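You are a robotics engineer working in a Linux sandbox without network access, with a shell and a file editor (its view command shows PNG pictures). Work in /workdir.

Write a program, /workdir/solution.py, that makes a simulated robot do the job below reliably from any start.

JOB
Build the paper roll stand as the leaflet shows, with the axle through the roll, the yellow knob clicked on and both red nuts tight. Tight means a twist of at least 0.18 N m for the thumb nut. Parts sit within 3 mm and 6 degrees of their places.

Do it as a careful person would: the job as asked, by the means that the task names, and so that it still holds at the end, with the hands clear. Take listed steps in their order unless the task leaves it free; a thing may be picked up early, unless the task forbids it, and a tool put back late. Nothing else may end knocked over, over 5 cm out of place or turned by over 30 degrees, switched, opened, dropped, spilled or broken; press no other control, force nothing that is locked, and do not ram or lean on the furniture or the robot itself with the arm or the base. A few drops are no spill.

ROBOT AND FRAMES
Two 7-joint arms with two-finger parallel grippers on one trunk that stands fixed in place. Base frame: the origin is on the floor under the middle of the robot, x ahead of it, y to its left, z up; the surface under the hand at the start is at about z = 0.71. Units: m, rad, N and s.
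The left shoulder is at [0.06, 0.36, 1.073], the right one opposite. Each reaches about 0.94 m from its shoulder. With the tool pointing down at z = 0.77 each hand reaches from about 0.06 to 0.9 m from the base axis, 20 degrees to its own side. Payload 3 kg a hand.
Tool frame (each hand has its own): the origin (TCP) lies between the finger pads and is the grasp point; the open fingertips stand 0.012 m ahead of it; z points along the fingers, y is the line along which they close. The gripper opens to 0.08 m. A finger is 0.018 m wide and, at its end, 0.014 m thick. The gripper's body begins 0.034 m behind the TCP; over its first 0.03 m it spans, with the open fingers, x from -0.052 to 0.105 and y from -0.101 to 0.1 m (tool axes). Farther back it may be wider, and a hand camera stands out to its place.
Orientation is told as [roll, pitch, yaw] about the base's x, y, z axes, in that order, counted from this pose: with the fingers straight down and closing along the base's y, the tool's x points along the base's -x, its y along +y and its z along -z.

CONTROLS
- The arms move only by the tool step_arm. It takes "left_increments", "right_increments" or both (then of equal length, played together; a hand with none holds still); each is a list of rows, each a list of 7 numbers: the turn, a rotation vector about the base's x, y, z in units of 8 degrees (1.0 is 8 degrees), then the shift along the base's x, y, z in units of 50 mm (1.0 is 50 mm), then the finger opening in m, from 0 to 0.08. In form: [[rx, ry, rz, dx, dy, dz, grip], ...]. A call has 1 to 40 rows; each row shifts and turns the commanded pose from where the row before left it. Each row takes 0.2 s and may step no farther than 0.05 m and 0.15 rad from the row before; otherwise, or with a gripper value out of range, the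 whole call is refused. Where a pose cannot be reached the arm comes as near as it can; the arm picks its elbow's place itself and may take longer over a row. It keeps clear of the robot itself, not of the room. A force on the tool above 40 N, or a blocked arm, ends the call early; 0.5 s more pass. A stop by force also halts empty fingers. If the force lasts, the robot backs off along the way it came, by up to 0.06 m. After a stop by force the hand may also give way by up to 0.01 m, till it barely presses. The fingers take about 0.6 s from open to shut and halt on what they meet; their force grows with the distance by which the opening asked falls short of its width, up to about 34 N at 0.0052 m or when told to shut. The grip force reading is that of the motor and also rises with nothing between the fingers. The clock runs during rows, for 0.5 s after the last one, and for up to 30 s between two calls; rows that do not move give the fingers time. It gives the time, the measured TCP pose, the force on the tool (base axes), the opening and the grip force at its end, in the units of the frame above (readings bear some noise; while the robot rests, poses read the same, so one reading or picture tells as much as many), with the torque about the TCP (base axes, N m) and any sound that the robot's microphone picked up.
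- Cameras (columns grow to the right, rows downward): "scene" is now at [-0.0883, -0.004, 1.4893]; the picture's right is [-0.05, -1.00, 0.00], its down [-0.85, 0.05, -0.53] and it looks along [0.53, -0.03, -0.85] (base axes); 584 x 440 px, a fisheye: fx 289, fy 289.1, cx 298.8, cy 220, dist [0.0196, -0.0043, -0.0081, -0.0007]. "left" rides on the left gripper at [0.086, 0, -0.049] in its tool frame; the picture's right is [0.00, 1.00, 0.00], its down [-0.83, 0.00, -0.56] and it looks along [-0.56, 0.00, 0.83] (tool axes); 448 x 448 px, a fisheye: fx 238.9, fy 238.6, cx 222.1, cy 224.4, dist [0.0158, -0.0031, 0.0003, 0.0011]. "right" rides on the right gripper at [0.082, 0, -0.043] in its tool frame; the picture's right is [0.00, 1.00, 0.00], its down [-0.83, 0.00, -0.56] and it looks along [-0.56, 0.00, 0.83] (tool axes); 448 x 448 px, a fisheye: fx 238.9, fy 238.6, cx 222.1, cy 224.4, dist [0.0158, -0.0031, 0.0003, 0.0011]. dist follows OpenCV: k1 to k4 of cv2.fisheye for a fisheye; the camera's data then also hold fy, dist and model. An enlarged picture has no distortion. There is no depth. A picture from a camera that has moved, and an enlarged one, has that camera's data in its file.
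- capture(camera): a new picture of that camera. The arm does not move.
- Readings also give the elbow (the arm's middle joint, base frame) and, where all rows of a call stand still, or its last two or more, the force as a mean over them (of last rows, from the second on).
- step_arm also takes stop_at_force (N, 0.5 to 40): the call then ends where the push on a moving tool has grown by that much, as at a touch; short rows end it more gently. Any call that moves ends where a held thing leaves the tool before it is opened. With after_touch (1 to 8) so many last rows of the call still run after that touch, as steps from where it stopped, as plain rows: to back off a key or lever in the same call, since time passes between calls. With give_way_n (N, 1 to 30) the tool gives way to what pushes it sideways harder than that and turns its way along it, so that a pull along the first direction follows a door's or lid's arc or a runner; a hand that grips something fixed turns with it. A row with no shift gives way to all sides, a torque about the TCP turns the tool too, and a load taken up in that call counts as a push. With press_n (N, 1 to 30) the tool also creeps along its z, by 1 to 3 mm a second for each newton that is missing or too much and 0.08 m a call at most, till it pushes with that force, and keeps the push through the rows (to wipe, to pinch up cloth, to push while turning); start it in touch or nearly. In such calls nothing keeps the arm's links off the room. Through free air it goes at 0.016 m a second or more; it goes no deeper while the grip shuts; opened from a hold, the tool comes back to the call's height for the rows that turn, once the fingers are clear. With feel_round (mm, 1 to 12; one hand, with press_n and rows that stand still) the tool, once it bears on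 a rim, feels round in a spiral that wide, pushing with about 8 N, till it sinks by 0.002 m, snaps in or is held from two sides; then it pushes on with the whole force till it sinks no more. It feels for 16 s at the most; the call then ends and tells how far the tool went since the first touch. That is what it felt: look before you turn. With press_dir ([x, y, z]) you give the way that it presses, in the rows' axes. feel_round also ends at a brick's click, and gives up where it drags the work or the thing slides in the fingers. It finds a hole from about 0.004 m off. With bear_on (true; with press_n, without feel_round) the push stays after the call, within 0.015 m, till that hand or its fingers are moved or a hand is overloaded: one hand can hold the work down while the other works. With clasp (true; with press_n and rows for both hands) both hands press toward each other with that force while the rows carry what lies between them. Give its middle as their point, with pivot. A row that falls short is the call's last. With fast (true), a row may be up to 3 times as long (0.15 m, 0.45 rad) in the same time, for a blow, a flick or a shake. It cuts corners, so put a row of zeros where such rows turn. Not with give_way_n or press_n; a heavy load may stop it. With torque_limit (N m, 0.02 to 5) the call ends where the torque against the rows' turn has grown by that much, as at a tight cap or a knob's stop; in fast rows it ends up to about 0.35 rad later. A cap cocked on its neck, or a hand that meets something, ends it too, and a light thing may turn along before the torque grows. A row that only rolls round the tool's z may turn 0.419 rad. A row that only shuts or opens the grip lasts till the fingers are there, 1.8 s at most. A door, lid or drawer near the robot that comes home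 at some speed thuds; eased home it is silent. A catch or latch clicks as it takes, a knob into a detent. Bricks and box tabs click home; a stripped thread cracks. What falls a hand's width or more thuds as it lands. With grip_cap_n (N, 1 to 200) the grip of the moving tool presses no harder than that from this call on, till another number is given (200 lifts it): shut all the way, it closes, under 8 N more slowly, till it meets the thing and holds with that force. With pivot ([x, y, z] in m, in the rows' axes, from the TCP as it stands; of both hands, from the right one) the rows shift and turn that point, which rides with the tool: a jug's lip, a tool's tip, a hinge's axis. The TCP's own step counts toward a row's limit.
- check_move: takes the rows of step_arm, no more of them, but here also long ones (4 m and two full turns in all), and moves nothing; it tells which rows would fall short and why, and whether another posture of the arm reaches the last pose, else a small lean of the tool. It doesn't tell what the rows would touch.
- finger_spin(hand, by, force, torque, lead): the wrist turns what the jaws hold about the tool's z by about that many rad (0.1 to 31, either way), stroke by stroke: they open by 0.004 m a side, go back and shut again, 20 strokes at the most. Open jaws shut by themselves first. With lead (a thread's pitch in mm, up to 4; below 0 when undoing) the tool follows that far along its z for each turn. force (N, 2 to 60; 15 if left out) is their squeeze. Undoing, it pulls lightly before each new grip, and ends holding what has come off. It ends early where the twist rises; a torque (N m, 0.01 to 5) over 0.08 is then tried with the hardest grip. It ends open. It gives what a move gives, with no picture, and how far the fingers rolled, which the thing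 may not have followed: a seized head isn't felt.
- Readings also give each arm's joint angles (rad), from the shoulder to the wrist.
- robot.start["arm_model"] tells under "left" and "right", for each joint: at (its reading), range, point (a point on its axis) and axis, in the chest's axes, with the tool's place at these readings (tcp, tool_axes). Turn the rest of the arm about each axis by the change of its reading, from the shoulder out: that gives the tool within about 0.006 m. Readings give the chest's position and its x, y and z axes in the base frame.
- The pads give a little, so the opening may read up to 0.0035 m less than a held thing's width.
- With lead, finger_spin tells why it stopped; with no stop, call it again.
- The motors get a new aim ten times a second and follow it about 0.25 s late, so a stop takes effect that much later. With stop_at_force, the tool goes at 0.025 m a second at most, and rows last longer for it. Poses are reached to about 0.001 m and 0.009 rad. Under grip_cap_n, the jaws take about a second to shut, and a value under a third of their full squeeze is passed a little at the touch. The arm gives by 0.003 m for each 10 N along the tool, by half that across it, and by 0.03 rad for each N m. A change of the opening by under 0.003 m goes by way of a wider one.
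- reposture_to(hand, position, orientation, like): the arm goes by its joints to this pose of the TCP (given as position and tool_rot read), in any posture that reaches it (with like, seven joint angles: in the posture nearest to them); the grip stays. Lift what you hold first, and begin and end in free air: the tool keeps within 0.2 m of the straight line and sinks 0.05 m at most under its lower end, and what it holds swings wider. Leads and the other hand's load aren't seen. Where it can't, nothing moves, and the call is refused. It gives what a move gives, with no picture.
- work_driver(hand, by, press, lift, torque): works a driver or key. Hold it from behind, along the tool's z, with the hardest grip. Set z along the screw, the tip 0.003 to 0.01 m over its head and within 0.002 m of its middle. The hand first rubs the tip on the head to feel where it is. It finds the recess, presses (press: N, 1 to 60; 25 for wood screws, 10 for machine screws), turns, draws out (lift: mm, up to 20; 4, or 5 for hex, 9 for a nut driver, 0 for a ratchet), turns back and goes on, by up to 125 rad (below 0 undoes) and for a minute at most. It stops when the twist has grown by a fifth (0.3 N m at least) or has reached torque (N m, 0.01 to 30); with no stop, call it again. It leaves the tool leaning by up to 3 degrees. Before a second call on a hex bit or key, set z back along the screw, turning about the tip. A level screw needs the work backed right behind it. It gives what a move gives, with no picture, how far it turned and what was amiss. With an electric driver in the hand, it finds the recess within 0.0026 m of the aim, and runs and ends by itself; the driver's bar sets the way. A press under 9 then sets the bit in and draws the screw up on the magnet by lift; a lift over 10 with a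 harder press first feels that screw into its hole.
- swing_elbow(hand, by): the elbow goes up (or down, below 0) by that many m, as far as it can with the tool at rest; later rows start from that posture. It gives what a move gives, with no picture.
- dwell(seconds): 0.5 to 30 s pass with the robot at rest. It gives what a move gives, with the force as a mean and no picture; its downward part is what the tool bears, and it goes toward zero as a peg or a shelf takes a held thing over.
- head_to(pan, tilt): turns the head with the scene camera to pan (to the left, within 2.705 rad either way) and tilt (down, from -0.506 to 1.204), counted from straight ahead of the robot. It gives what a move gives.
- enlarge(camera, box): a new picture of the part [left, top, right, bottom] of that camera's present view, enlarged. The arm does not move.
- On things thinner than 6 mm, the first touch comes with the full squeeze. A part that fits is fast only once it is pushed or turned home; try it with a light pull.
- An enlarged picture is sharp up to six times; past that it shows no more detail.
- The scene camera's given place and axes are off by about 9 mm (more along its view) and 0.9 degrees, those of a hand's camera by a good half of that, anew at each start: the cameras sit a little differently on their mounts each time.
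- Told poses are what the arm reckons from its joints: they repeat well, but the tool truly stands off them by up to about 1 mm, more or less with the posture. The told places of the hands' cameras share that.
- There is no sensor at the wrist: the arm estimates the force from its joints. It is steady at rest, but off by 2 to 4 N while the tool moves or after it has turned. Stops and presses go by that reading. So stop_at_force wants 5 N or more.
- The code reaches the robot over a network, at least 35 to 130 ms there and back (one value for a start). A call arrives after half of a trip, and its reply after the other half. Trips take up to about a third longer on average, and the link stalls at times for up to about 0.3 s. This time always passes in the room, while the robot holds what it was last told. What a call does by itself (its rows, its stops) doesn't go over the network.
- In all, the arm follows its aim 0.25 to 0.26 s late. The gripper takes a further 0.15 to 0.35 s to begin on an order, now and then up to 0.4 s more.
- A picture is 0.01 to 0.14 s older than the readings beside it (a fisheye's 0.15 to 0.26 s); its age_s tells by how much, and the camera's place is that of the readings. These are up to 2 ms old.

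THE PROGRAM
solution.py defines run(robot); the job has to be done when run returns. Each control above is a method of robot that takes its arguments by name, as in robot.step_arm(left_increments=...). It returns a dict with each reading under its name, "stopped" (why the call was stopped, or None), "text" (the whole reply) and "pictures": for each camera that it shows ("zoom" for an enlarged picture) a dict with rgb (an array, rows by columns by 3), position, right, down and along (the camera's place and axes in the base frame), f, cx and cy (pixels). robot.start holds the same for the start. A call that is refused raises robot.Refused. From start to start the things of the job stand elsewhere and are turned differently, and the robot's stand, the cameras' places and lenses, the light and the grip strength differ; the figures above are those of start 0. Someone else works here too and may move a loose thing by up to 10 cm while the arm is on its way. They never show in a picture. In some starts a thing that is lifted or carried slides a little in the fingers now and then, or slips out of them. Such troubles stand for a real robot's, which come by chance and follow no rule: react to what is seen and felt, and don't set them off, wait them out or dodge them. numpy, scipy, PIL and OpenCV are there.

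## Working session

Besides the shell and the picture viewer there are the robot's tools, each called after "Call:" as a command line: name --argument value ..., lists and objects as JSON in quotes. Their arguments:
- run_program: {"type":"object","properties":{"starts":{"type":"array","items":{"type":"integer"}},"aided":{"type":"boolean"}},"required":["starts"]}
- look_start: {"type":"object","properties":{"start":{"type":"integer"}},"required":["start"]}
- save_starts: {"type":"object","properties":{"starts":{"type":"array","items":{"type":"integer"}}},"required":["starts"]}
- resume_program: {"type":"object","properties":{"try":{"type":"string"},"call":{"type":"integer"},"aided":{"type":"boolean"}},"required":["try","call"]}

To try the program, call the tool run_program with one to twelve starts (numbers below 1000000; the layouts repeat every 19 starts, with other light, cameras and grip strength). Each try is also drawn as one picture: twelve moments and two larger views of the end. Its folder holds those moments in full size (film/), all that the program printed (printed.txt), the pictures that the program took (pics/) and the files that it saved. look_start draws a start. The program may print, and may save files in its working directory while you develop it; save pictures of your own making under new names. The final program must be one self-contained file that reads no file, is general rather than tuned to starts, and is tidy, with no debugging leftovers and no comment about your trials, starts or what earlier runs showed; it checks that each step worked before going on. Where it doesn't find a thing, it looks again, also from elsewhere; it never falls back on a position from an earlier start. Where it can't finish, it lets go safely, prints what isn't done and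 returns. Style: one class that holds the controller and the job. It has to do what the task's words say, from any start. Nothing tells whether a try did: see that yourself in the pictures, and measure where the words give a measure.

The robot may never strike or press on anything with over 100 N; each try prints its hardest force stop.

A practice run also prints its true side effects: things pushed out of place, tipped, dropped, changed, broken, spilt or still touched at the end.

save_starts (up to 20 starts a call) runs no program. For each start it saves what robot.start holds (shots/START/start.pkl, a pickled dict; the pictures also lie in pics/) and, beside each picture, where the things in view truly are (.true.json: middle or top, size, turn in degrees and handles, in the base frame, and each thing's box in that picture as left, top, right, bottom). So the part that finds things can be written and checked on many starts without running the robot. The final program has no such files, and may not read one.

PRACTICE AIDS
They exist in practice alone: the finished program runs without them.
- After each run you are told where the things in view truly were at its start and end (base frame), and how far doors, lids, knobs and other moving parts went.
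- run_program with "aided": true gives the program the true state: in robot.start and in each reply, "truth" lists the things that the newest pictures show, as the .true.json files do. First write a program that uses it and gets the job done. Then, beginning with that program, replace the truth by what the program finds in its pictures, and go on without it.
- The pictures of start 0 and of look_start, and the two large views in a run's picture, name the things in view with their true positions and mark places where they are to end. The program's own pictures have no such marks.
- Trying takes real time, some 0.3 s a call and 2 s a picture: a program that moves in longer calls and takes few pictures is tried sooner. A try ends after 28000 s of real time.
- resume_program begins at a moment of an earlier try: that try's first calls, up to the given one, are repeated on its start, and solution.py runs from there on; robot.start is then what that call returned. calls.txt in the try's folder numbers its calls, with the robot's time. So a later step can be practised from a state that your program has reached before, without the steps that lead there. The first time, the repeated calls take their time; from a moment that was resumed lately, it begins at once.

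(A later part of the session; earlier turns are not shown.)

Call:
run_program --starts '[1,2,3,4,7,8,9,10,11,12,13,14]'

```text
start 1: the program ran to its end; ended at 844 s after 437 calls; force stops 0; side effects: none; picture: runs/026_start1/film.png
truly, at the start (base frame, m): roll stand board middle [0.577, 0.087, 0.731], turned -88.0 degrees; forked side piece middle [0.579, -0.152, 0.72], turned -2.0 degrees; forked side piece middle [0.581, -0.242, 0.72], turned -2.0 degrees; wooden axle middle [0.457, 0.496, 0.729], turned 172.0 degrees; drawing paper roll middle [0.525, 0.487, 0.742], turned 172.0 degrees; pen ledge middle [0.671, 0.537, 0.729], turned -103.0 degrees; paper clamp bar middle [0.408, 0.504, 0.726], turned -98.0 degrees; thumb nut middle [0.425, 0.128, 0.718], turned 15.0 degrees; thumb nut middle [0.56, -0.351, 0.718], turned 26.0 degrees; axle knob middle [0.375, -0.217, 0.72], turned -33.0 degrees; small black parts tray middle [0.542, -0.196, 0.715], turned -92.0 degrees; pine green marker cap middle [0.837, -0.191, 0.826], turned -74.0 degrees; salmon marker cap middle [0.849, -0.18, 0.829], turned -101.0 degrees; lilac marker cap middle [0.835, -0.231, 0.82], turned 26.0 degrees; yellow marker cap middle [0.862, -0.172, 0.825], turned -96.0 degrees; mint green marker cap middle [0.849, -0.223, 0.823], turned 41.0 degrees
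truly, at the end (base frame, m): roll stand board middle [0.573, 0.092, 0.731], turned -88.0 degrees; forked side piece middle [0.612, -0.022, 0.769], turned 92.0 degrees; forked side piece middle [0.605, 0.208, 0.769], turned 92.0 degrees; wooden axle middle [0.608, 0.096, 0.775], turned -178.0 degrees; drawing paper roll middle [0.608, 0.094, 0.771], turned -60.0 degrees; pen ledge middle [0.608, 0.093, 0.82], turned -88.0 degrees; paper clamp bar middle [0.521, 0.091, 0.735], turned -89.0 degrees; thumb nut middle [0.517, 0.216, 0.748], turned -11.0 degrees; thumb nut middle [0.524, -0.034, 0.748], turned -6.0 degrees; axle knob middle [0.612, -0.041, 0.775], turned -178.0 degrees; large black parts tray middle [0.531, 0.486, 0.719], turned -98.0 degrees; small black parts tray middle [0.542, -0.196, 0.715], turned -92.0 degrees
The stand is built.

start 2: the program ran to its end; ended at 962 s after 505 calls; force stops 0; side effects: none; picture: runs/026_start2/film.png
truly, at the start (base frame, m): roll stand board middle [0.625, 0.055, 0.731], turned -85.0 degrees; forked side piece middle [0.615, -0.236, 0.72], turned -74.0 degrees; forked side piece middle [0.618, -0.326, 0.72], turned -74.0 degrees; wooden axle middle [0.542, 0.416, 0.729], turned -175.0 degrees; drawing paper roll middle [0.61, 0.422, 0.742], turned -175.0 degrees; pen ledge middle [0.701, 0.43, 0.729], turned -85.0 degrees; paper clamp bar middle [0.493, 0.413, 0.726], turned -85.0 degrees; thumb nut middle [0.453, 0.084, 0.718], turned -102.0 degrees; thumb nut middle [0.426, -0.36, 0.718], turned -32.0 degrees; axle knob middle [0.437, -0.301, 0.72], turned -57.0 degrees; small black parts tray middle [0.578, -0.281, 0.715], turned -90.0 degrees; large black parts tray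 middle [0.616, 0.423, 0.719], turned -85.0 degrees; pine green marker cap middle [0.887, -0.24, 0.826], turned -74.0 degrees; lilac marker cap middle [0.885, -0.281, 0.82], turned 26.0 degrees; emerald green marker cap middle [0.833, -0.097, 0.716], turned -77.0 degrees; salmon marker cap middle [0.899, -0.23, 0.829], turned -101.0 degrees
truly, at the end (base frame, m): roll stand board middle [0.622, 0.058, 0.731], turned -87.0 degrees; forked side piece middle [0.664, -0.055, 0.769], turned 93.0 degrees; forked side piece middle [0.652, 0.175, 0.769], turned 93.0 degrees; wooden axle middle [0.658, 0.061, 0.775], turned -177.0 degrees; drawing paper roll middle [0.658, 0.059, 0.771], turned 3.0 degrees; pen ledge middle [0.657, 0.061, 0.82], turned -87.0 degrees; paper clamp bar middle [0.571, 0.055, 0.735], turned -87.0 degrees; thumb nut middle [0.564, 0.18, 0.748], turned -132.0 degrees; thumb nut middle [0.577, -0.07, 0.748], turned -21.0 degrees; axle knob middle [0.665, -0.076, 0.775], turned -177.0 degrees; small black parts tray middle [0.578, -0.281, 0.715], turned -90.0 degrees; large black parts tray middle [0.618, 0.423, 0.719], turned -85.0 degrees
Trouble: a part slipped out of the fingers.
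Trouble: a part slipped out of the fingers.
The stand is built.

start 3: the program ran to its end; ended at 729 s after 422 calls; force stops 1, the hardest at 40 N; side effects: none; picture: runs/026_start3/film.png
truly, at the start (base frame, m): roll stand board middle [0.41, 0.107, 0.731], turned 75.0 degrees; forked side piece middle [0.465, -0.163, 0.72], turned -110.0 degrees; forked side piece middle [0.482, -0.251, 0.72], turned -110.0 degrees; wooden axle middle [0.36, 0.489, 0.729], turned 178.0 degrees; drawing paper roll middle [0.428, 0.487, 0.742], turned 178.0 degrees; pen ledge middle [0.579, 0.229, 0.725], turned 85.0 degrees; paper clamp bar middle [0.31, 0.491, 0.726], turned -92.0 degrees; thumb nut middle [0.361, -0.295, 0.722], turned -97.0 degrees; thumb nut middle [0.276, -0.119, 0.718], turned 146.0 degrees; axle knob middle [0.254, -0.191, 0.72], turned 25.0 degrees; large black parts tray middle [0.434, 0.487, 0.719], turned -92.0 degrees; roll stand leaflet middle [0.737, 0.495, 0.843], turned -89.0 degrees; small black parts tray middle [0.436, -0.212, 0.715], turned -82.0 degrees; pine green marker cap middle [0.737, -0.191, 0.826], turned -74.0 degrees; emerald green marker cap middle [0.683, -0.047, 0.716], turned -77.0 degrees; salmon marker cap middle [0.749, -0.18, 0.829], turned -101.0 degrees
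truly, at the end (base frame, m): roll stand board middle [0.332, 0.106, 0.731], turned -84.0 degrees; forked side piece middle [0.355, 0.224, 0.769], turned 96.0 degrees; forked side piece middle [0.38, -0.005, 0.769], turned -84.0 degrees; wooden axle middle [0.368, 0.112, 0.775], turned -174.0 degrees; drawing paper roll middle [0.368, 0.108, 0.771], turned -174.0 degrees; pen ledge middle [0.368, 0.11, 0.82], turned 96.0 degrees; paper clamp bar middle [0.312, 0.486, 0.726], turned -92.0 degrees; thumb nut middle [0.361, -0.295, 0.722], turned -97.0 degrees; thumb nut middle [0.276, -0.119, 0.718], turned 146.0 degrees; axle knob middle [0.383, -0.026, 0.775], turned 6.0 degrees; large black parts tray middle [0.435, 0.486, 0.719], turned -92.0 degrees; small black parts tray middle [0.436, -0.213, 0.715], turned -82.0 degrees; lilac marker cap middle [0.735, -0.231, 0.82], turned 26.0 degrees; mint green marker cap middle [0.749, -0.223, 0.823], turned 41.0 degrees; pine green marker cap middle [0.737, -0.191, 0.826], turned -74.0 degrees; roll stand leaflet middle [0.737, 0.495, 0.843], turned -89.0 degrees
Trouble: the fork2 is not where it was.
Trouble: the roll is not where it was.
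Trouble: the left hand did not arrive (it fell short).
Trouble: it found no way there; nothing moved.
Trouble: it found no way there; nothing moved.
Trouble: it found no way there; nothing moved.
Trouble: it found no way there; nothing moved.
Trouble: it found no way there; nothing moved.
Trouble: the left hand did not arrive (stopped in row 11 (left hand): the force on the tool passed its limit at 40 N (the readings are from after the stop); the commanded pose is now the measured one).
Not done: the bar, setting on the right nut, tightening the right nut, setting on the left nut, tightening the left nut.

start 4: the program ran to its end; ended at 1250 s after 675 calls; force stops 1, the hardest at 53 N; side effects: none; picture: runs/026_start4/film.png
truly, at the start (base frame, m): roll stand board middle [0.473, -0.011, 0.731], turned 127.0 degrees; forked side piece middle [0.452, -0.255, 0.72], turned 0.0 degrees; forked side piece middle [0.456, -0.345, 0.72], turned 0.0 degrees; wooden axle middle [0.394, 0.39, 0.729], turned -178.0 degrees; drawing paper roll middle [0.462, 0.392, 0.742], turned -178.0 degrees; pen ledge middle [0.553, 0.395, 0.729], turned -88.0 degrees; paper clamp bar middle [0.344, 0.389, 0.726], turned -88.0 degrees; thumb nut middle [0.267, -0.275, 0.718], turned -166.0 degrees; thumb nut middle [0.428, -0.445, 0.718], turned 152.0 degrees; axle knob middle [0.277, -0.146, 0.72], turned -11.0 degrees; pine green marker cap middle [0.737, -0.29, 0.826], turned -74.0 degrees; salmon marker cap middle [0.749, -0.28, 0.829], turned -101.0 degrees; yellow marker cap middle [0.762, -0.272, 0.825], turned -96.0 degrees; lilac marker cap middle [0.735, -0.331, 0.82], turned 26.0 degrees; mint green marker cap middle [0.749, -0.323,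 0.823], turned 41.0 degrees; turquoise marker cap middle [0.777, -0.273, 0.825], turned -79.0 degrees
truly, at the end (base frame, m): roll stand board middle [0.464, 0.025, 0.731], turned -99.0 degrees; forked side piece middle [0.517, 0.132, 0.769], turned 81.0 degrees; forked side piece middle [0.481, -0.094, 0.769], turned -99.0 degrees; wooden axle middle [0.5, 0.022, 0.775], turned 171.0 degrees; drawing paper roll middle [0.5, 0.021, 0.771], turned -59.0 degrees; pen ledge middle [0.499, 0.019, 0.82], turned -99.0 degrees; paper clamp bar middle [0.413, 0.033, 0.735], turned -99.0 degrees; thumb nut middle [0.392, -0.09, 0.748], turned 23.0 degrees; thumb nut middle [0.433, 0.157, 0.748], turned 126.0 degrees; axle knob middle [0.478, -0.114, 0.775], turned 171.0 degrees; large black parts tray middle [0.468, 0.392, 0.719], turned -88.0 degrees; small black parts tray middle [0.415, -0.3, 0.715], turned -90.0 degrees; lilac marker cap middle [0.735, -0.331, 0.82], turned 26.0 degrees; pine green marker cap middle [0.737, -0.29, 0.826], turned -74.0 degrees; mint green marker cap middle [0.749, -0.323, 0.823], turned 41.0 degrees; salmon marker cap middle [0.749, -0.28, 0.829], turned -101.0 degrees
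Trouble: the right hand did not arrive (stopped in row 15 (left hand): the force on the tool passed its limit at 53 N (the readings are from after the stop) (hand on the other arm); the commanded pose is now the measured one).
Trouble: a part slipped out of the fingers.
Trouble: a part slipped out of the fingers.
Trouble: a part slipped out of the fingers.
The stand is built.

start 7: the program ran to its end; ended at 962 s after 524 calls; force stops 0; side effects: none; picture: runs/026_start7/film.png
truly, at the start (base frame, m): roll stand board middle [0.471, 0.053, 0.731], turned -74.0 degrees; forked side piece middle [0.522, -0.245, 0.72], turned -64.0 degrees; forked side piece middle [0.54, -0.333, 0.72], turned -64.0 degrees; wooden axle middle [0.415, 0.415, 0.729], turned -176.0 degrees; drawing paper roll middle [0.484, 0.42, 0.742], turned -176.0 degrees; pen ledge middle [0.61, 0.378, 0.729], turned -96.0 degrees; paper clamp bar middle [0.366, 0.412, 0.726], turned -86.0 degrees; thumb nut middle [0.404, -0.326, 0.722], turned -78.0 degrees; thumb nut middle [0.328, -0.275, 0.718], turned 123.0 degrees; axle knob middle [0.311, 0.004, 0.72], turned -125.0 degrees; small black parts tray middle [0.493, -0.295, 0.715], turned -81.0 degrees; pine green marker cap middle [0.787, -0.24, 0.826], turned -74.0 degrees; salmon marker cap middle [0.799, -0.23, 0.829], turned -101.0 degrees; lilac marker cap middle [0.785, -0.281, 0.82], turned 26.0 degrees; mint green marker cap middle [0.799, -0.273, 0.823], turned 41.0 degrees; yellow marker cap middle [0.812, -0.222, 0.825], turned -96.0 degrees
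truly, at the end (base frame, m): roll stand board middle [0.467, 0.065, 0.731], turned -78.0 degrees; forked side piece middle [0.525, -0.04, 0.769], turned 102.0 degrees; forked side piece middle [0.478, 0.185, 0.769], turned 102.0 degrees; wooden axle middle [0.501, 0.075, 0.775], turned -168.0 degrees; drawing paper roll middle [0.502, 0.072, 0.771], turned -71.0 degrees; pen ledge middle [0.501, 0.073, 0.82], turned -78.0 degrees; paper clamp bar middle [0.416, 0.055, 0.735], turned -79.0 degrees; thumb nut middle [0.39, 0.177, 0.748], turned 130.0 degrees; thumb nut middle [0.441, -0.068, 0.748], turned 101.0 degrees; axle knob middle [0.529, -0.06, 0.775], turned -168.0 degrees; small black parts tray middle [0.492, -0.331, 0.715], turned -105.0 degrees; large black parts tray middle [0.49, 0.42, 0.719], turned -86.0 degrees; lilac marker cap middle [0.785, -0.281, 0.82], turned 26.0 degrees
Trouble: the right hand met something on its way to the nut2.
Trouble: the right hand met something on its way to the nut2.
Trouble: the right hand met something on its way to the nut2.
Trouble: the right hand met something on its way to the nut2.
The stand is built.

start 8: the program ran to its end; ended at 493 s after 290 calls; force stops 0; side effects: none; picture: runs/026_start8/film.png
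truly, at the start (base frame, m): roll stand board middle [0.503, -0.035, 0.731], turned -127.0 degrees; forked side piece middle [0.514, -0.291, 0.72], turned -1.0 degrees; forked side piece middle [0.517, -0.382, 0.72], turned -1.0 degrees; wooden axle middle [0.444, 0.328, 0.729], turned -176.0 degrees; drawing paper roll middle [0.512, 0.333, 0.742], turned -176.0 degrees; pen ledge middle [0.59, 0.344, 0.729], turned -85.0 degrees; paper clamp bar middle [0.395, 0.325, 0.726], turned -86.0 degrees; thumb nut middle [0.306, -0.358, 0.718], turned 81.0 degrees; thumb nut middle [0.335, -0.265, 0.718], turned 82.0 degrees; axle knob middle [0.308, -0.417, 0.72], turned -124.0 degrees; pine green marker cap middle [0.787, -0.34, 0.826], turned -74.0 degrees; salmon marker cap middle [0.799, -0.33, 0.829], turned -101.0 degrees; lilac marker cap middle [0.785, -0.381, 0.82], turned 26.0 degrees; mint green marker cap middle [0.799, -0.373, 0.823], turned 41.0 degrees; yellow marker cap middle [0.812, -0.322, 0.825], turned -96.0 degrees; large black parts tray middle [0.518, 0.333, 0.719], turned -86.0 degrees
truly, at the end (base frame, m): roll stand board middle [0.496, -0.033, 0.731], turned -94.0 degrees; forked side piece middle [0.524, -0.15, 0.769], turned 86.0 degrees; forked side piece middle [0.539, 0.079, 0.769], turned 87.0 degrees; wooden axle middle [0.512, 0.336, 0.738], turned -176.0 degrees; drawing paper roll middle [0.512, 0.333, 0.742], turned -176.0 degrees; pen ledge middle [0.592, 0.343, 0.729], turned -85.0 degrees; paper clamp bar middle [0.395, 0.325, 0.726], turned -86.0 degrees; thumb nut middle [0.306, -0.358, 0.718], turned 81.0 degrees; thumb nut middle [0.335, -0.265, 0.718], turned 82.0 degrees; axle knob middle [0.308, -0.417, 0.72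], turned -124.0 degrees; small black parts tray middle [0.477, -0.336, 0.715], turned -91.0 degrees; large black parts tray middle [0.518, 0.333, 0.719], turned -86.0 degrees; pine green marker cap middle [0.787, -0.34, 0.826], turned -74.0 degrees; lilac marker cap middle [0.785, -0.381, 0.82], turned 26.0 degrees; salmon marker cap middle [0.799, -0.33, 0.829], turned -101.0 degrees; mint green marker cap middle [0.799, -0.373, 0.823], turned 41.0 degrees
Trouble: the left hand cannot get at the roll.
Trouble: the left hand met something on its way to the roll.
Trouble: the left hand cannot get at the roll.
Trouble: the left hand met something on its way to the roll.
Trouble: the left hand cannot get at the roll.
Trouble: the left hand cannot get at the roll.
Not done: the roll on its axle, the knob, centring the roll, the ledge, the bar, setting on the right nut, tightening the right nut, setting on the left nut, tightening the left nut.

start 9: the program ran to its end; ended at 992 s after 525 calls; force stops 6, the hardest at 40 N; side effects: none; picture: runs/026_start9/film.png
truly, at the start (base frame, m): roll stand board middle [0.521, 0.015, 0.731], turned -172.0 degrees; forked side piece middle [0.48, -0.332, 0.72], turned -75.0 degrees; forked side piece middle [0.482, -0.422, 0.72], turned -75.0 degrees; wooden axle middle [0.435, 0.353, 0.729], turned 174.0 degrees; drawing paper roll middle [0.503, 0.347, 0.742], turned 174.0 degrees; pen ledge middle [0.638, 0.295, 0.729], turned -101.0 degrees; paper clamp bar middle [0.385, 0.358, 0.726], turned -96.0 degrees; thumb nut middle [0.377, -0.191, 0.718], turned -51.0 degrees; thumb nut middle [0.475, -0.161, 0.718], turned -145.0 degrees; axle knob middle [0.451, -0.221, 0.72], turned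 47.0 degrees; roll stand leaflet middle [0.805, 0.365, 0.843], turned -90.0 degrees; large black parts tray middle [0.509, 0.346, 0.719], turned -96.0 degrees; pine green marker cap middle [0.787, -0.34, 0.826], turned -74.0 degrees; salmon marker cap middle [0.799, -0.33, 0.829], turned -101.0 degrees; emerald green marker cap middle [0.733, -0.197, 0.716], turned -77.0 degrees; yellow marker cap middle [0.812, -0.322, 0.825], turned -96.0 degrees
truly, at the end (base frame, m): roll stand board middle [0.492, -0.035, 0.731], turned -93.0 degrees; forked side piece middle [0.535, 0.076, 0.784], turned 87.0 degrees; forked side piece middle [0.521, -0.154, 0.77], turned 87.0 degrees; wooden axle middle [0.528, -0.038, 0.782], turned 170.0 degrees; drawing paper roll middle [0.528, -0.038, 0.779], turned 157.0 degrees; pen ledge middle [0.528, -0.043, 0.827], turned -93.0 degrees; paper clamp bar middle [0.439, -0.032, 0.735], turned -93.0 degrees; thumb nut middle [0.433, -0.156, 0.748], turned -47.0 degrees; thumb nut middle [0.466, 0.085, 0.742], turned -157.0 degrees; axle knob middle [0.52, -0.176, 0.774], turned 60.0 degrees; small black parts tray middle [0.443, -0.376, 0.715], turned -91.0 degrees; large black parts tray middle [0.51, 0.346, 0.719], turned -96.0 degrees; pine green marker cap middle [0.787, -0.34, 0.826], turned -74.0 degrees; lilac marker cap middle [0.785, -0.381, 0.82], turned 26.0 degrees; salmon marker cap middle [0.799, -0.33, 0.829], turned -101.0 degrees; mint green marker cap middle [0.799, -0.373, 0.823], turned 41.0 degrees
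Trouble: the right hand did not arrive (it fell short).
Trouble: the fork2 is not where it was.
Trouble: the fork2 is not where it was.
Trouble: the left hand did not arrive (stopped in row 15 (left hand): the force on the tool passed its limit at 40 N (the readings are from after the stop); the commanded pose is now the measured one).
Trouble: the left hand did not arrive (stopped in row 15 (left hand): the force on the tool passed its limit at 40 N (the readings are from after the stop); the commanded pose is now the measured one).
Trouble: the left hand did not arrive (stopped in row 14 (left hand): the force on the tool passed its limit at 40 N (the readings are from after the stop); the commanded pose is now the measured one).
Trouble: the left hand did not arrive (stopped in row 14 (left hand): the force on the tool passed its limit at 40 N (the readings are from after the stop); the commanded pose is now the measured one).
Trouble: the left hand did not arrive (stopped in row 15 (left hand): the force on the tool passed its limit at 40 N (the readings are from after the stop); the commanded pose is now the measured one).
Trouble: the left hand did not arrive (stopped in row 15 (left hand): the force on the tool passed its limit at 40 N (the readings are from after the stop); the commanded pose is now the measured one).
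Not done: tightening the left nut.

start 10: the program ran to its end; ended at 1123 s after 578 calls; force stops 0; side effects: none; picture: runs/026_start10/film.png
truly, at the start (base frame, m): roll stand board middle [0.569, -0.027, 0.731], turned -94.0 degrees; forked side piece middle [0.57, -0.294, 0.72], turned 5.0 degrees; forked side piece middle [0.575, -0.384, 0.72], turned 5.0 degrees; wooden axle middle [0.488, 0.335, 0.729], turned 175.0 degrees; drawing paper roll middle [0.556, 0.329, 0.742], turned 175.0 degrees; pen ledge middle [0.689, 0.395, 0.729], turned 80.0 degrees; paper clamp bar middle [0.438, 0.339, 0.726], turned -95.0 degrees; thumb nut middle [0.384, -0.221, 0.718], turned 101.0 degrees; thumb nut middle [0.561, -0.48, 0.718], turned 48.0 degrees; axle knob middle [0.445, -0.351, 0.724], turned 69.0 degrees; large black parts tray middle [0.562, 0.328, 0.719], turned -95.0 degrees; roll stand leaflet middle [0.864, 0.356, 0.843], turned -88.0 degrees; small black parts tray middle [0.534, -0.34, 0.715], turned -89.0 degrees; pine green marker cap middle [0.837, -0.34, 0.826], turned -74.0 degrees; lilac marker cap middle [0.835, -0.381, 0.82], turned 26.0 degrees; salmon marker cap middle [0.849, -0.33, 0.829], turned -101.0 degrees
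truly, at the end (base frame, m): roll stand board middle [0.563, -0.018, 0.731], turned -97.0 degrees; forked side piece middle [0.584, -0.136, 0.769], turned 83.0 degrees; forked side piece middle [0.613, 0.092, 0.769], turned 83.0 degrees; wooden axle middle [0.598, -0.021, 0.775], turned 173.0 degrees; drawing paper roll middle [0.598, -0.02, 0.771], turned -85.0 degrees; pen ledge middle [0.598, -0.022, 0.82], turned 83.0 degrees; paper clamp bar middle [0.511, -0.01, 0.735], turned -97.0 degrees; thumb nut middle [0.496, -0.135, 0.748], turned 50.0 degrees; thumb nut middle [0.527, 0.113, 0.748], turned -46.0 degrees; axle knob middle [0.581, -0.158, 0.775], turned -7.0 degrees; small black parts tray middle [0.524, -0.345, 0.715], turned -91.0 degrees; large black parts tray middle [0.563, 0.328, 0.719], turned -95.0 degrees
Trouble: the axle is not where it was.
Trouble: the axle is not where it was.
Trouble: the axle is not where it was.
Trouble: the axle is not where it was.
Trouble: the axle is not where it was.
The stand is built.

start 11: the program ran to its end; ended at 418 s after 249 calls; force stops 1, the hardest at 48 N; side effects: none; picture: runs/026_start11/film.png
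truly, at the start (base frame, m): roll stand board middle [0.707, 0.017, 0.731], turned 167.0 degrees; forked side piece middle [0.72, -0.291, 0.72], turned 26.0 degrees; forked side piece middle [0.732, -0.38, 0.72], turned 26.0 degrees; wooden axle middle [0.6, 0.322, 0.729], turned -177.0 degrees; drawing paper roll middle [0.668, 0.326, 0.742], turned -177.0 degrees; pen ledge middle [0.819, 0.387, 0.729], turned 88.0 degrees; paper clamp bar middle [0.551, 0.319, 0.726], turned -87.0 degrees; thumb nut middle [0.677, -0.162, 0.718], turned 154.0 degrees; thumb nut middle [0.557, -0.184, 0.718], turned -154.0 degrees; axle knob middle [0.602, -0.405, 0.724], turned -84.0 degrees; large black parts tray middle [0.674, 0.327, 0.719], turned -87.0 degrees; small black parts tray middle [0.688, -0.339, 0.715], turned -85.0 degrees; roll stand leaflet middle [0.998, 0.365, 0.843], turned -91.0 degrees; pine green marker cap middle [0.987, -0.34, 0.826], turned -74.0 degrees
truly, at the end (base frame, m): roll stand board middle [0.592, -0.032, 0.731], turned -103.0 degrees; forked side piece middle [0.602, -0.152, 0.769], turned 78.0 degrees; forked side piece middle [0.723, -0.385, 0.72], turned 25.0 degrees; wooden axle middle [0.6, 0.322, 0.729], turned -177.0 degrees; drawing paper roll middle [0.668, 0.326, 0.742], turned -177.0 degrees; pen ledge middle [0.819, 0.387, 0.729], turned 88.0 degrees; paper clamp bar middle [0.551, 0.319, 0.726], turned -87.0 degrees; thumb nut middle [0.735, -0.284, 0.722], turned 156.0 degrees; thumb nut middle [0.636, -0.292, 0.722], turned -156.0 degrees; axle knob middle [0.602, -0.405, 0.724], turned -84.0 degrees; large black parts tray middle [0.674, 0.327, 0.719], turned -87.0 degrees; small black parts tray middle [0.688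, -0.339, 0.715], turned -85.0 degrees
Trouble: the board is not where it was.
Trouble: the right hand did not arrive (stopped in row 16 (right hand): the force on the tool passed its limit at 48 N (the readings are from after the stop) (hand on the other arm); the commanded pose is now the measured one).
Trouble: it found no way there; nothing moved.
Trouble: it found no way there; nothing moved.
Trouble: it found no way there; nothing moved.
Trouble: it found no way there; nothing moved.
Trouble: it found no way there; nothing moved.
Not done: the second side piece, the roll on its axle, the knob, centring the roll, the ledge, the bar, setting on the right nut, tightening the right nut, setting on the left nut, tightening the left nut.

start 12: the program ran to its end; ended at 747 s after 439 calls; force stops 0; side effects: roll nut1 on the floor; picture: runs/026_start12/film.png
truly, at the start (base frame, m): roll stand board middle [0.574, 0.022, 0.731], turned -98.0 degrees; forked side piece middle [0.656, -0.223, 0.72], turned 27.0 degrees; forked side piece middle [0.658, -0.313, 0.72], turned 27.0 degrees; wooden axle middle [0.581, 0.379, 0.729], turned -174.0 degrees; drawing paper roll middle [0.649, 0.387, 0.742], turned -174.0 degrees; pen ledge middle [0.774, 0.302, 0.729], turned -103.0 degrees; paper clamp bar middle [0.532, 0.374, 0.726], turned -84.0 degrees; thumb nut middle [0.486, -0.412, 0.718], turned -87.0 degrees; thumb nut middle [0.6, -0.452, 0.718], turned -153.0 degrees; axle knob middle [0.57, -0.327, 0.724], turned -149.0 degrees; small black parts tray middle [0.619, -0.267, 0.715], turned -91.0 degrees; large black parts tray middle [0.655, 0.388, 0.719], turned -84.0 degrees; emerald green marker cap middle [0.883, -0.147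, 0.716], turned -77.0 degrees; roll stand leaflet middle [0.96, 0.41, 0.843], turned -92.0 degrees; emerald green marker middle [0.895, -0.2, 0.716], turned -79.0 degrees; pine green marker cap middle [0.937, -0.29, 0.826], turned -74.0 degrees
truly, at the end (base frame, m): roll stand board middle [0.596, -0.215, 0.731], turned -70.0 degrees; forked side piece middle [0.669, -0.31, 0.769], turned 110.0 degrees; forked side piece middle [0.589, -0.094, 0.769], turned 110.0 degrees; wooden axle middle [0.628, -0.199, 0.775], turned -160.0 degrees; drawing paper roll middle [0.629, -0.201, 0.771], turned 70.0 degrees; pen ledge middle [0.629, -0.202, 0.82], turned -70.0 degrees; paper clamp bar middle [0.533, 0.37, 0.722], turned -87.0 degrees; thumb nut middle [0.486, -0.412, 0.718], turned -87.0 degrees; axle knob middle [0.676, -0.329, 0.775], turned -160.0 degrees
Trouble: the board is not where it was.
Trouble: the fingers did not close on the bar as they should.
Trouble: the fingers did not close on the bar as they should.
Trouble: the fingers did not close on the bar as they should.
Trouble: the fingers did not close on the bar as they should.
Trouble: the fingers did not close on the bar as they should.
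Not done: the bar, setting on the right nut, tightening the right nut, setting on the left nut, tightening the left nut.

start 13: the program ran to its end; ended at 269 s after 151 calls; force stops 1, the hardest at 51 N; side effects: none; picture: runs/026_start13/film.png
truly, at the start (base frame, m): roll stand board middle [0.455, -0.045, 0.731], turned -168.0 degrees; forked side piece middle [0.409, -0.3, 0.72], turned 1.0 degrees; forked side piece middle [0.414, -0.39, 0.72], turned 1.0 degrees; wooden axle middle [0.395, 0.311, 0.729], turned -175.0 degrees; drawing paper roll middle [0.463, 0.318, 0.742], turned -175.0 degrees; pen ledge middle [0.553, 0.326, 0.729], turned -85.0 degrees; paper clamp bar middle [0.345, 0.307, 0.726], turned -85.0 degrees; thumb nut middle [0.415, -0.183, 0.718], turned -163.0 degrees; thumb nut middle [0.256, -0.181, 0.718], turned -120.0 degrees; axle knob middle [0.327, -0.197, 0.72], turned 49.0 degrees; pine green marker cap middle [0.737, -0.34, 0.826], turned -74.0 degrees; salmon marker cap middle [0.749, -0.33, 0.829], turned -101.0 degrees; lilac marker cap middle [0.735, -0.381, 0.82], turned 26.0 degrees; yellow marker cap middle [0.762, -0.322, 0.825], turned -96.0 degrees; mint green marker cap middle [0.749, -0.373, 0.823], turned 41.0 degrees; turquoise marker cap middle [0.777, -0.323, 0.825], turned -79.0 degrees
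truly, at the end (base frame, m): roll stand board middle [0.459, -0.038, 0.731], turned -93.0 degrees; forked side piece middle [0.412, -0.32, 0.72], turned -172.0 degrees; forked side piece middle [0.488, -0.155, 0.769], turned 88.0 degrees; wooden axle middle [0.395, 0.311, 0.729], turned -175.0 degrees; drawing paper roll middle [0.463, 0.318, 0.742], turned -175.0 degrees; pen ledge middle [0.553, 0.326, 0.729], turned -85.0 degrees; paper clamp bar middle [0.345, 0.307, 0.726], turned -85.0 degrees; thumb nut middle [0.324, -0.395, 0.722], turned -161.0 degrees; thumb nut middle [0.256, -0.181, 0.718], turned -120.0 degrees; axle knob middle [0.327, -0.197, 0.72], turned 49.0 degrees; small black parts tray middle [0.373, -0.346, 0.715], turned -89.0 degrees; large black parts tray middle [0.469, 0.318, 0.719], turned -85.0 degrees; pine green marker cap middle [0.737, -0.34, 0.826], turned -74.0 degrees; lilac marker cap middle [0.735, -0.381, 0.82], turned 26.0 degrees; salmon marker cap middle [0.749, -0.33, 0.829], turned -101.0 degrees; mint green marker cap middle [0.749, -0.373, 0.823], turned 41.0 degrees
Trouble: the right hand did not arrive (stopped in row 14 (left hand): the force on the tool passed its limit at 51 N (the readings are from after the stop); the commanded pose is now the measured one).
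Trouble: it found no way there; nothing moved.
Trouble: it found no way there; nothing moved.
Trouble: it found no way there; nothing moved.
Trouble: it found no way there; nothing moved.
Trouble: it found no way there; nothing moved.
Not done: the second side piece, the roll on its axle, the knob, centring the roll, the ledge, the bar, setting on the right nut, tightening the right nut, setting on the left nut, tightening the left nut.

start 14: the program ran to its end; ended at 708 s after 408 calls; force stops 0; side effects: none; picture: runs/026_start14/film.png
truly, at the start (base frame, m): roll stand board middle [0.489, 0.114, 0.731], turned -88.0 degrees; forked side piece middle [0.501, -0.155, 0.72], turned 0.0 degrees; forked side piece middle [0.505, -0.245, 0.72], turned 0.0 degrees; wooden axle middle [0.397, 0.454, 0.729], turned -179.0 degrees; drawing paper roll middle [0.466, 0.455, 0.742], turned -179.0 degrees; pen ledge middle [0.557, 0.456, 0.729], turned -89.0 degrees; paper clamp bar middle [0.348, 0.454, 0.726], turned -89.0 degrees; thumb nut middle [0.318, 0.202, 0.718], turned -113.0 degrees; thumb nut middle [0.515, -0.349, 0.718], turned -110.0 degrees; axle knob middle [0.363, -0.042, 0.72], turned 74.0 degrees; large black parts tray middle [0.472, 0.455, 0.719], turned -89.0 degrees; small black parts tray middle [0.465, -0.2, 0.715], turned -90.0 degrees; roll stand leaflet middle [0.809, 0.503, 0.843], turned -96.0 degrees
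truly, at the end (base frame, m): roll stand board middle [0.49, 0.115, 0.731], turned -89.0 degrees; forked side piece middle [0.528, 0.001, 0.769], turned 92.0 degrees; forked side piece middle [0.523, 0.231, 0.769], turned 91.0 degrees; wooden axle middle [0.526, 0.119, 0.775], turned -179.0 degrees; drawing paper roll middle [0.526, 0.116, 0.771], turned -85.0 degrees; pen ledge middle [0.525, 0.115, 0.82], turned -88.0 degrees; paper clamp bar middle [0.437, 0.114, 0.735], turned -89.0 degrees; thumb nut middle [0.515, -0.249, 0.722], turned -112.0 degrees; thumb nut middle [0.441, -0.011, 0.748], turned -141.0 degrees; axle knob middle [0.529, -0.019, 0.775], turned 1.0 degrees; large black parts tray middle [0.472, 0.455, 0.719], turned -89.0 degrees; small black parts tray middle [0.465, -0.2, 0.715], turned -90.0 degrees
Trouble: the knob is not where it was.
Trouble: the right hand did not arrive (it fell short).
Trouble: the right hand did not arrive (it fell short).
Trouble: the right hand did not arrive (it fell short).
Trouble: the right hand did not arrive (it fell short).
Trouble: the right hand did not arrive (it fell short).
Trouble: the right hand did not arrive (it fell short).
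Not done: setting on the left nut, tightening the left nut.
```

```bash
cd /workdir; for d in runs/026_*; do echo "--- $d: $(grep -c . $d/log.txt) $(grep '== [0-9]' $d/log.txt | tail -1)"; grep -h ">>>\|!!" $d/log.txt | cut -c1-150 | head -8; done
```

```text
--- runs/026_start1: 197 == 14 call 437 t=844
>>> The stand is built.
--- runs/026_start10: 256 == 14 call 578 t=1123
!! ['mount_knob:1346', 'line_up:1607', 'line_up:1052', 'measure:1620', 'measure:950']
>>> Trouble: the axle is not where it was.
!! ['mount_knob:1346', 'line_up:1607', 'line_up:1052', 'measure:1620', 'measure:950']
>>> Trouble: the axle is not where it was.
!! ['mount_knob:1346', 'line_up:1607', 'line_up:1052', 'measure:1620', 'measure:950']
>>> Trouble: the axle is not where it was.
!! ['mount_knob:1346', 'line_up:1607', 'line_up:1052', 'measure:1620', 'measure:950']
>>> Trouble: the axle is not where it was.
--- runs/026_start11: 120 == 5 call 249 t=418
!! ['mount_fork:1165', 'line_up:1607', 'line_up:1052', 'measure:1620', 'measure:950']
>>> Trouble: the board is not where it was.
!! ['mount_fork:1150', 'hand_over:1135', 'go:510', 'move:462']
>>> Trouble: the right hand did not arrive (stopped in row 16 (right hand): the force on the tool passed its limit at 48 N (the readings are from afte
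>>> Trouble: it found no way there; nothing moved.
>>> Trouble: it found no way there; nothing moved.
>>> Trouble: it found no way there; nothing moved.
>>> Trouble: it found no way there; nothing moved.
--- runs/026_start12: 195 == 10 call 439 t=747
!! ['mount_bar:1416', 'measure:1620', 'measure:950']
>>> Trouble: the board is not where it was.
!! ['mount_bar:1409', 'fetch:1030', 'take:1011', 'close_on:979']
>>> Trouble: the fingers did not close on the bar as they should.
!! ['mount_bar:1409', 'fetch:1030', 'take:1011', 'close_on:979']
>>> Trouble: the fingers did not close on the bar as they should.
!! ['mount_bar:1409', 'fetch:1030', 'take:1011', 'close_on:979']
>>> Trouble: the fingers did not close on the bar as they should.
--- runs/026_start13: 79 == 5 call 151 t=269
!! ['mount_fork:1150', 'hand_over:1135', 'go:510', 'move:462']
>>> Trouble: the right hand did not arrive (stopped in row 14 (left hand): the force on the tool passed its limit at 51 N (the readings are from after
>>> Trouble: it found no way there; nothing moved.
>>> Trouble: it found no way there; nothing moved.
>>> Trouble: it found no way there; nothing moved.
>>> Trouble: it found no way there; nothing moved.
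>>> Trouble: it found no way there; nothing moved.
>>> Not done: the second side piece, the roll on its axle, the knob, centring the roll, the ledge, the bar, setting on the right nut, tightening the r
--- runs/026_start14: 214 == 13 call 408 t=708
!! ['mount_knob:1335', 'fetch:1030', 'take:1004', 'measure:1620', 'measure:950']
>>> Trouble: the knob is not where it was.
!! ['start_nut:1444', 'go:510', 'move:462']
>>> Trouble: the right hand did not arrive (it fell short).
!! ['start_nut:1444', 'go:510', 'move:462']
>>> Trouble: the right hand did not arrive (it fell short).
!! ['start_nut:1444', 'go:510', 'move:462']
>>> Trouble: the right hand did not arrive (it fell short).
--- runs/026_start2: 224 == 14 call 505 t=962
!! ['mount_fork:1150', 'hand_over:1135', 'go:510', 'move:454', 'play:446']
>>> Trouble: a part slipped out of the fingers.
!! ['mount_ledge:1390', 'go:510', 'move:454', 'play:446']
>>> Trouble: a part slipped out of the fingers.
>>> The stand is built.
--- runs/026_start3: 210 == 10 call 422 t=729
!! ['mount_fork:1149', 'fetch:1030', 'take:1006', 'measure:1620', 'measure:950']
>>> Trouble: the fork2 is not where it was.
!! ['mount_roll:1304', 'thread_roll:1295', 'push_axle:1271', 'measure:1620', 'measure:950']
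>>> Trouble: the roll is not where it was.
!! ['mount_bar:1414', 'go:510', 'move:462']
>>> Trouble: the left hand did not arrive (it fell short).
>>> Trouble: it found no way there; nothing moved.
>>> Trouble: it found no way there; nothing moved.
--- runs/026_start4: 312 == 14 call 675 t=1250
!! ['mount_fork:1150', 'hand_over:1135', 'go:510', 'move:462']
>>> Trouble: the right hand did not arrive (stopped in row 15 (left hand): the force on the tool passed its limit at 53 N (the readings are from after
!! ['mount_fork:1150', 'hand_over:1135', 'go:510', 'move:454', 'play:446']
>>> Trouble: a part slipped out of the fingers.
!! ['mount_fork:1150', 'hand_over:1145', 'park:522', 'play:446']
>>> Trouble: a part slipped out of the fingers.
!! ['mount_fork:1150', 'hand_over:1135', 'go:510', 'move:454', 'play:446']
>>> Trouble: a part slipped out of the fingers.
--- runs/026_start7: 243 == 14 call 524 t=962
!! ['start_nut:1439', 'fetch:1030', 'take:1010']
>>> Trouble: the right hand met something on its way to the nut2.
!! ['start_nut:1439', 'fetch:1030', 'take:1010']
>>> Trouble: the right hand met something on its way to the nut2.
!! ['start_nut:1439', 'fetch:1030', 'take:1010']
>>> Trouble: the right hand met something on its way to the nut2.
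!! ['start_nut:1439', 'fetch:1030', 'take:1010']
>>> Trouble: the right hand met something on its way to the nut2.
--- runs/026_start8: 134 == 6 call 290 t=493
!! ['mount_roll:1305', 'fetch:1031', 'lay_right:1038']
>>> Trouble: the left hand cannot get at the roll.
!! ['mount_roll:1304', 'thread_roll:1290', 'lay_right:1036', 'take:1010']
>>> Trouble: the left hand met something on its way to the roll.
!! ['mount_roll:1304', 'thread_roll:1290', 'lay_right:1038']
>>> Trouble: the left hand cannot get at the roll.
!! ['mount_roll:1304', 'thread_roll:1290', 'lay_right:1036', 'take:1010']
>>> Trouble: the left hand met something on its way to the roll.
--- runs/026_start9: 260 == 14 call 525 t=992
!! ['mount_fork:1150', 'hand_over:1135', 'go:510', 'move:462']
>>> Trouble: the right hand did not arrive (it fell short).
!! ['mount_fork:1150', 'hand_over:1138', 'measure:1620', 'measure:950']
>>> Trouble: the fork2 is not where it was.
!! ['mount_fork:1149', 'fetch:1030', 'take:1004', 'measure:1620', 'measure:950']
>>> Trouble: the fork2 is not where it was.
!! ['tighten:1493', 'go:510', 'move:462']
>>> Trouble: the left hand did not arrive (stopped in row 15 (left hand): the force on the tool passed its limit at 40 N (the readings are from after 
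```

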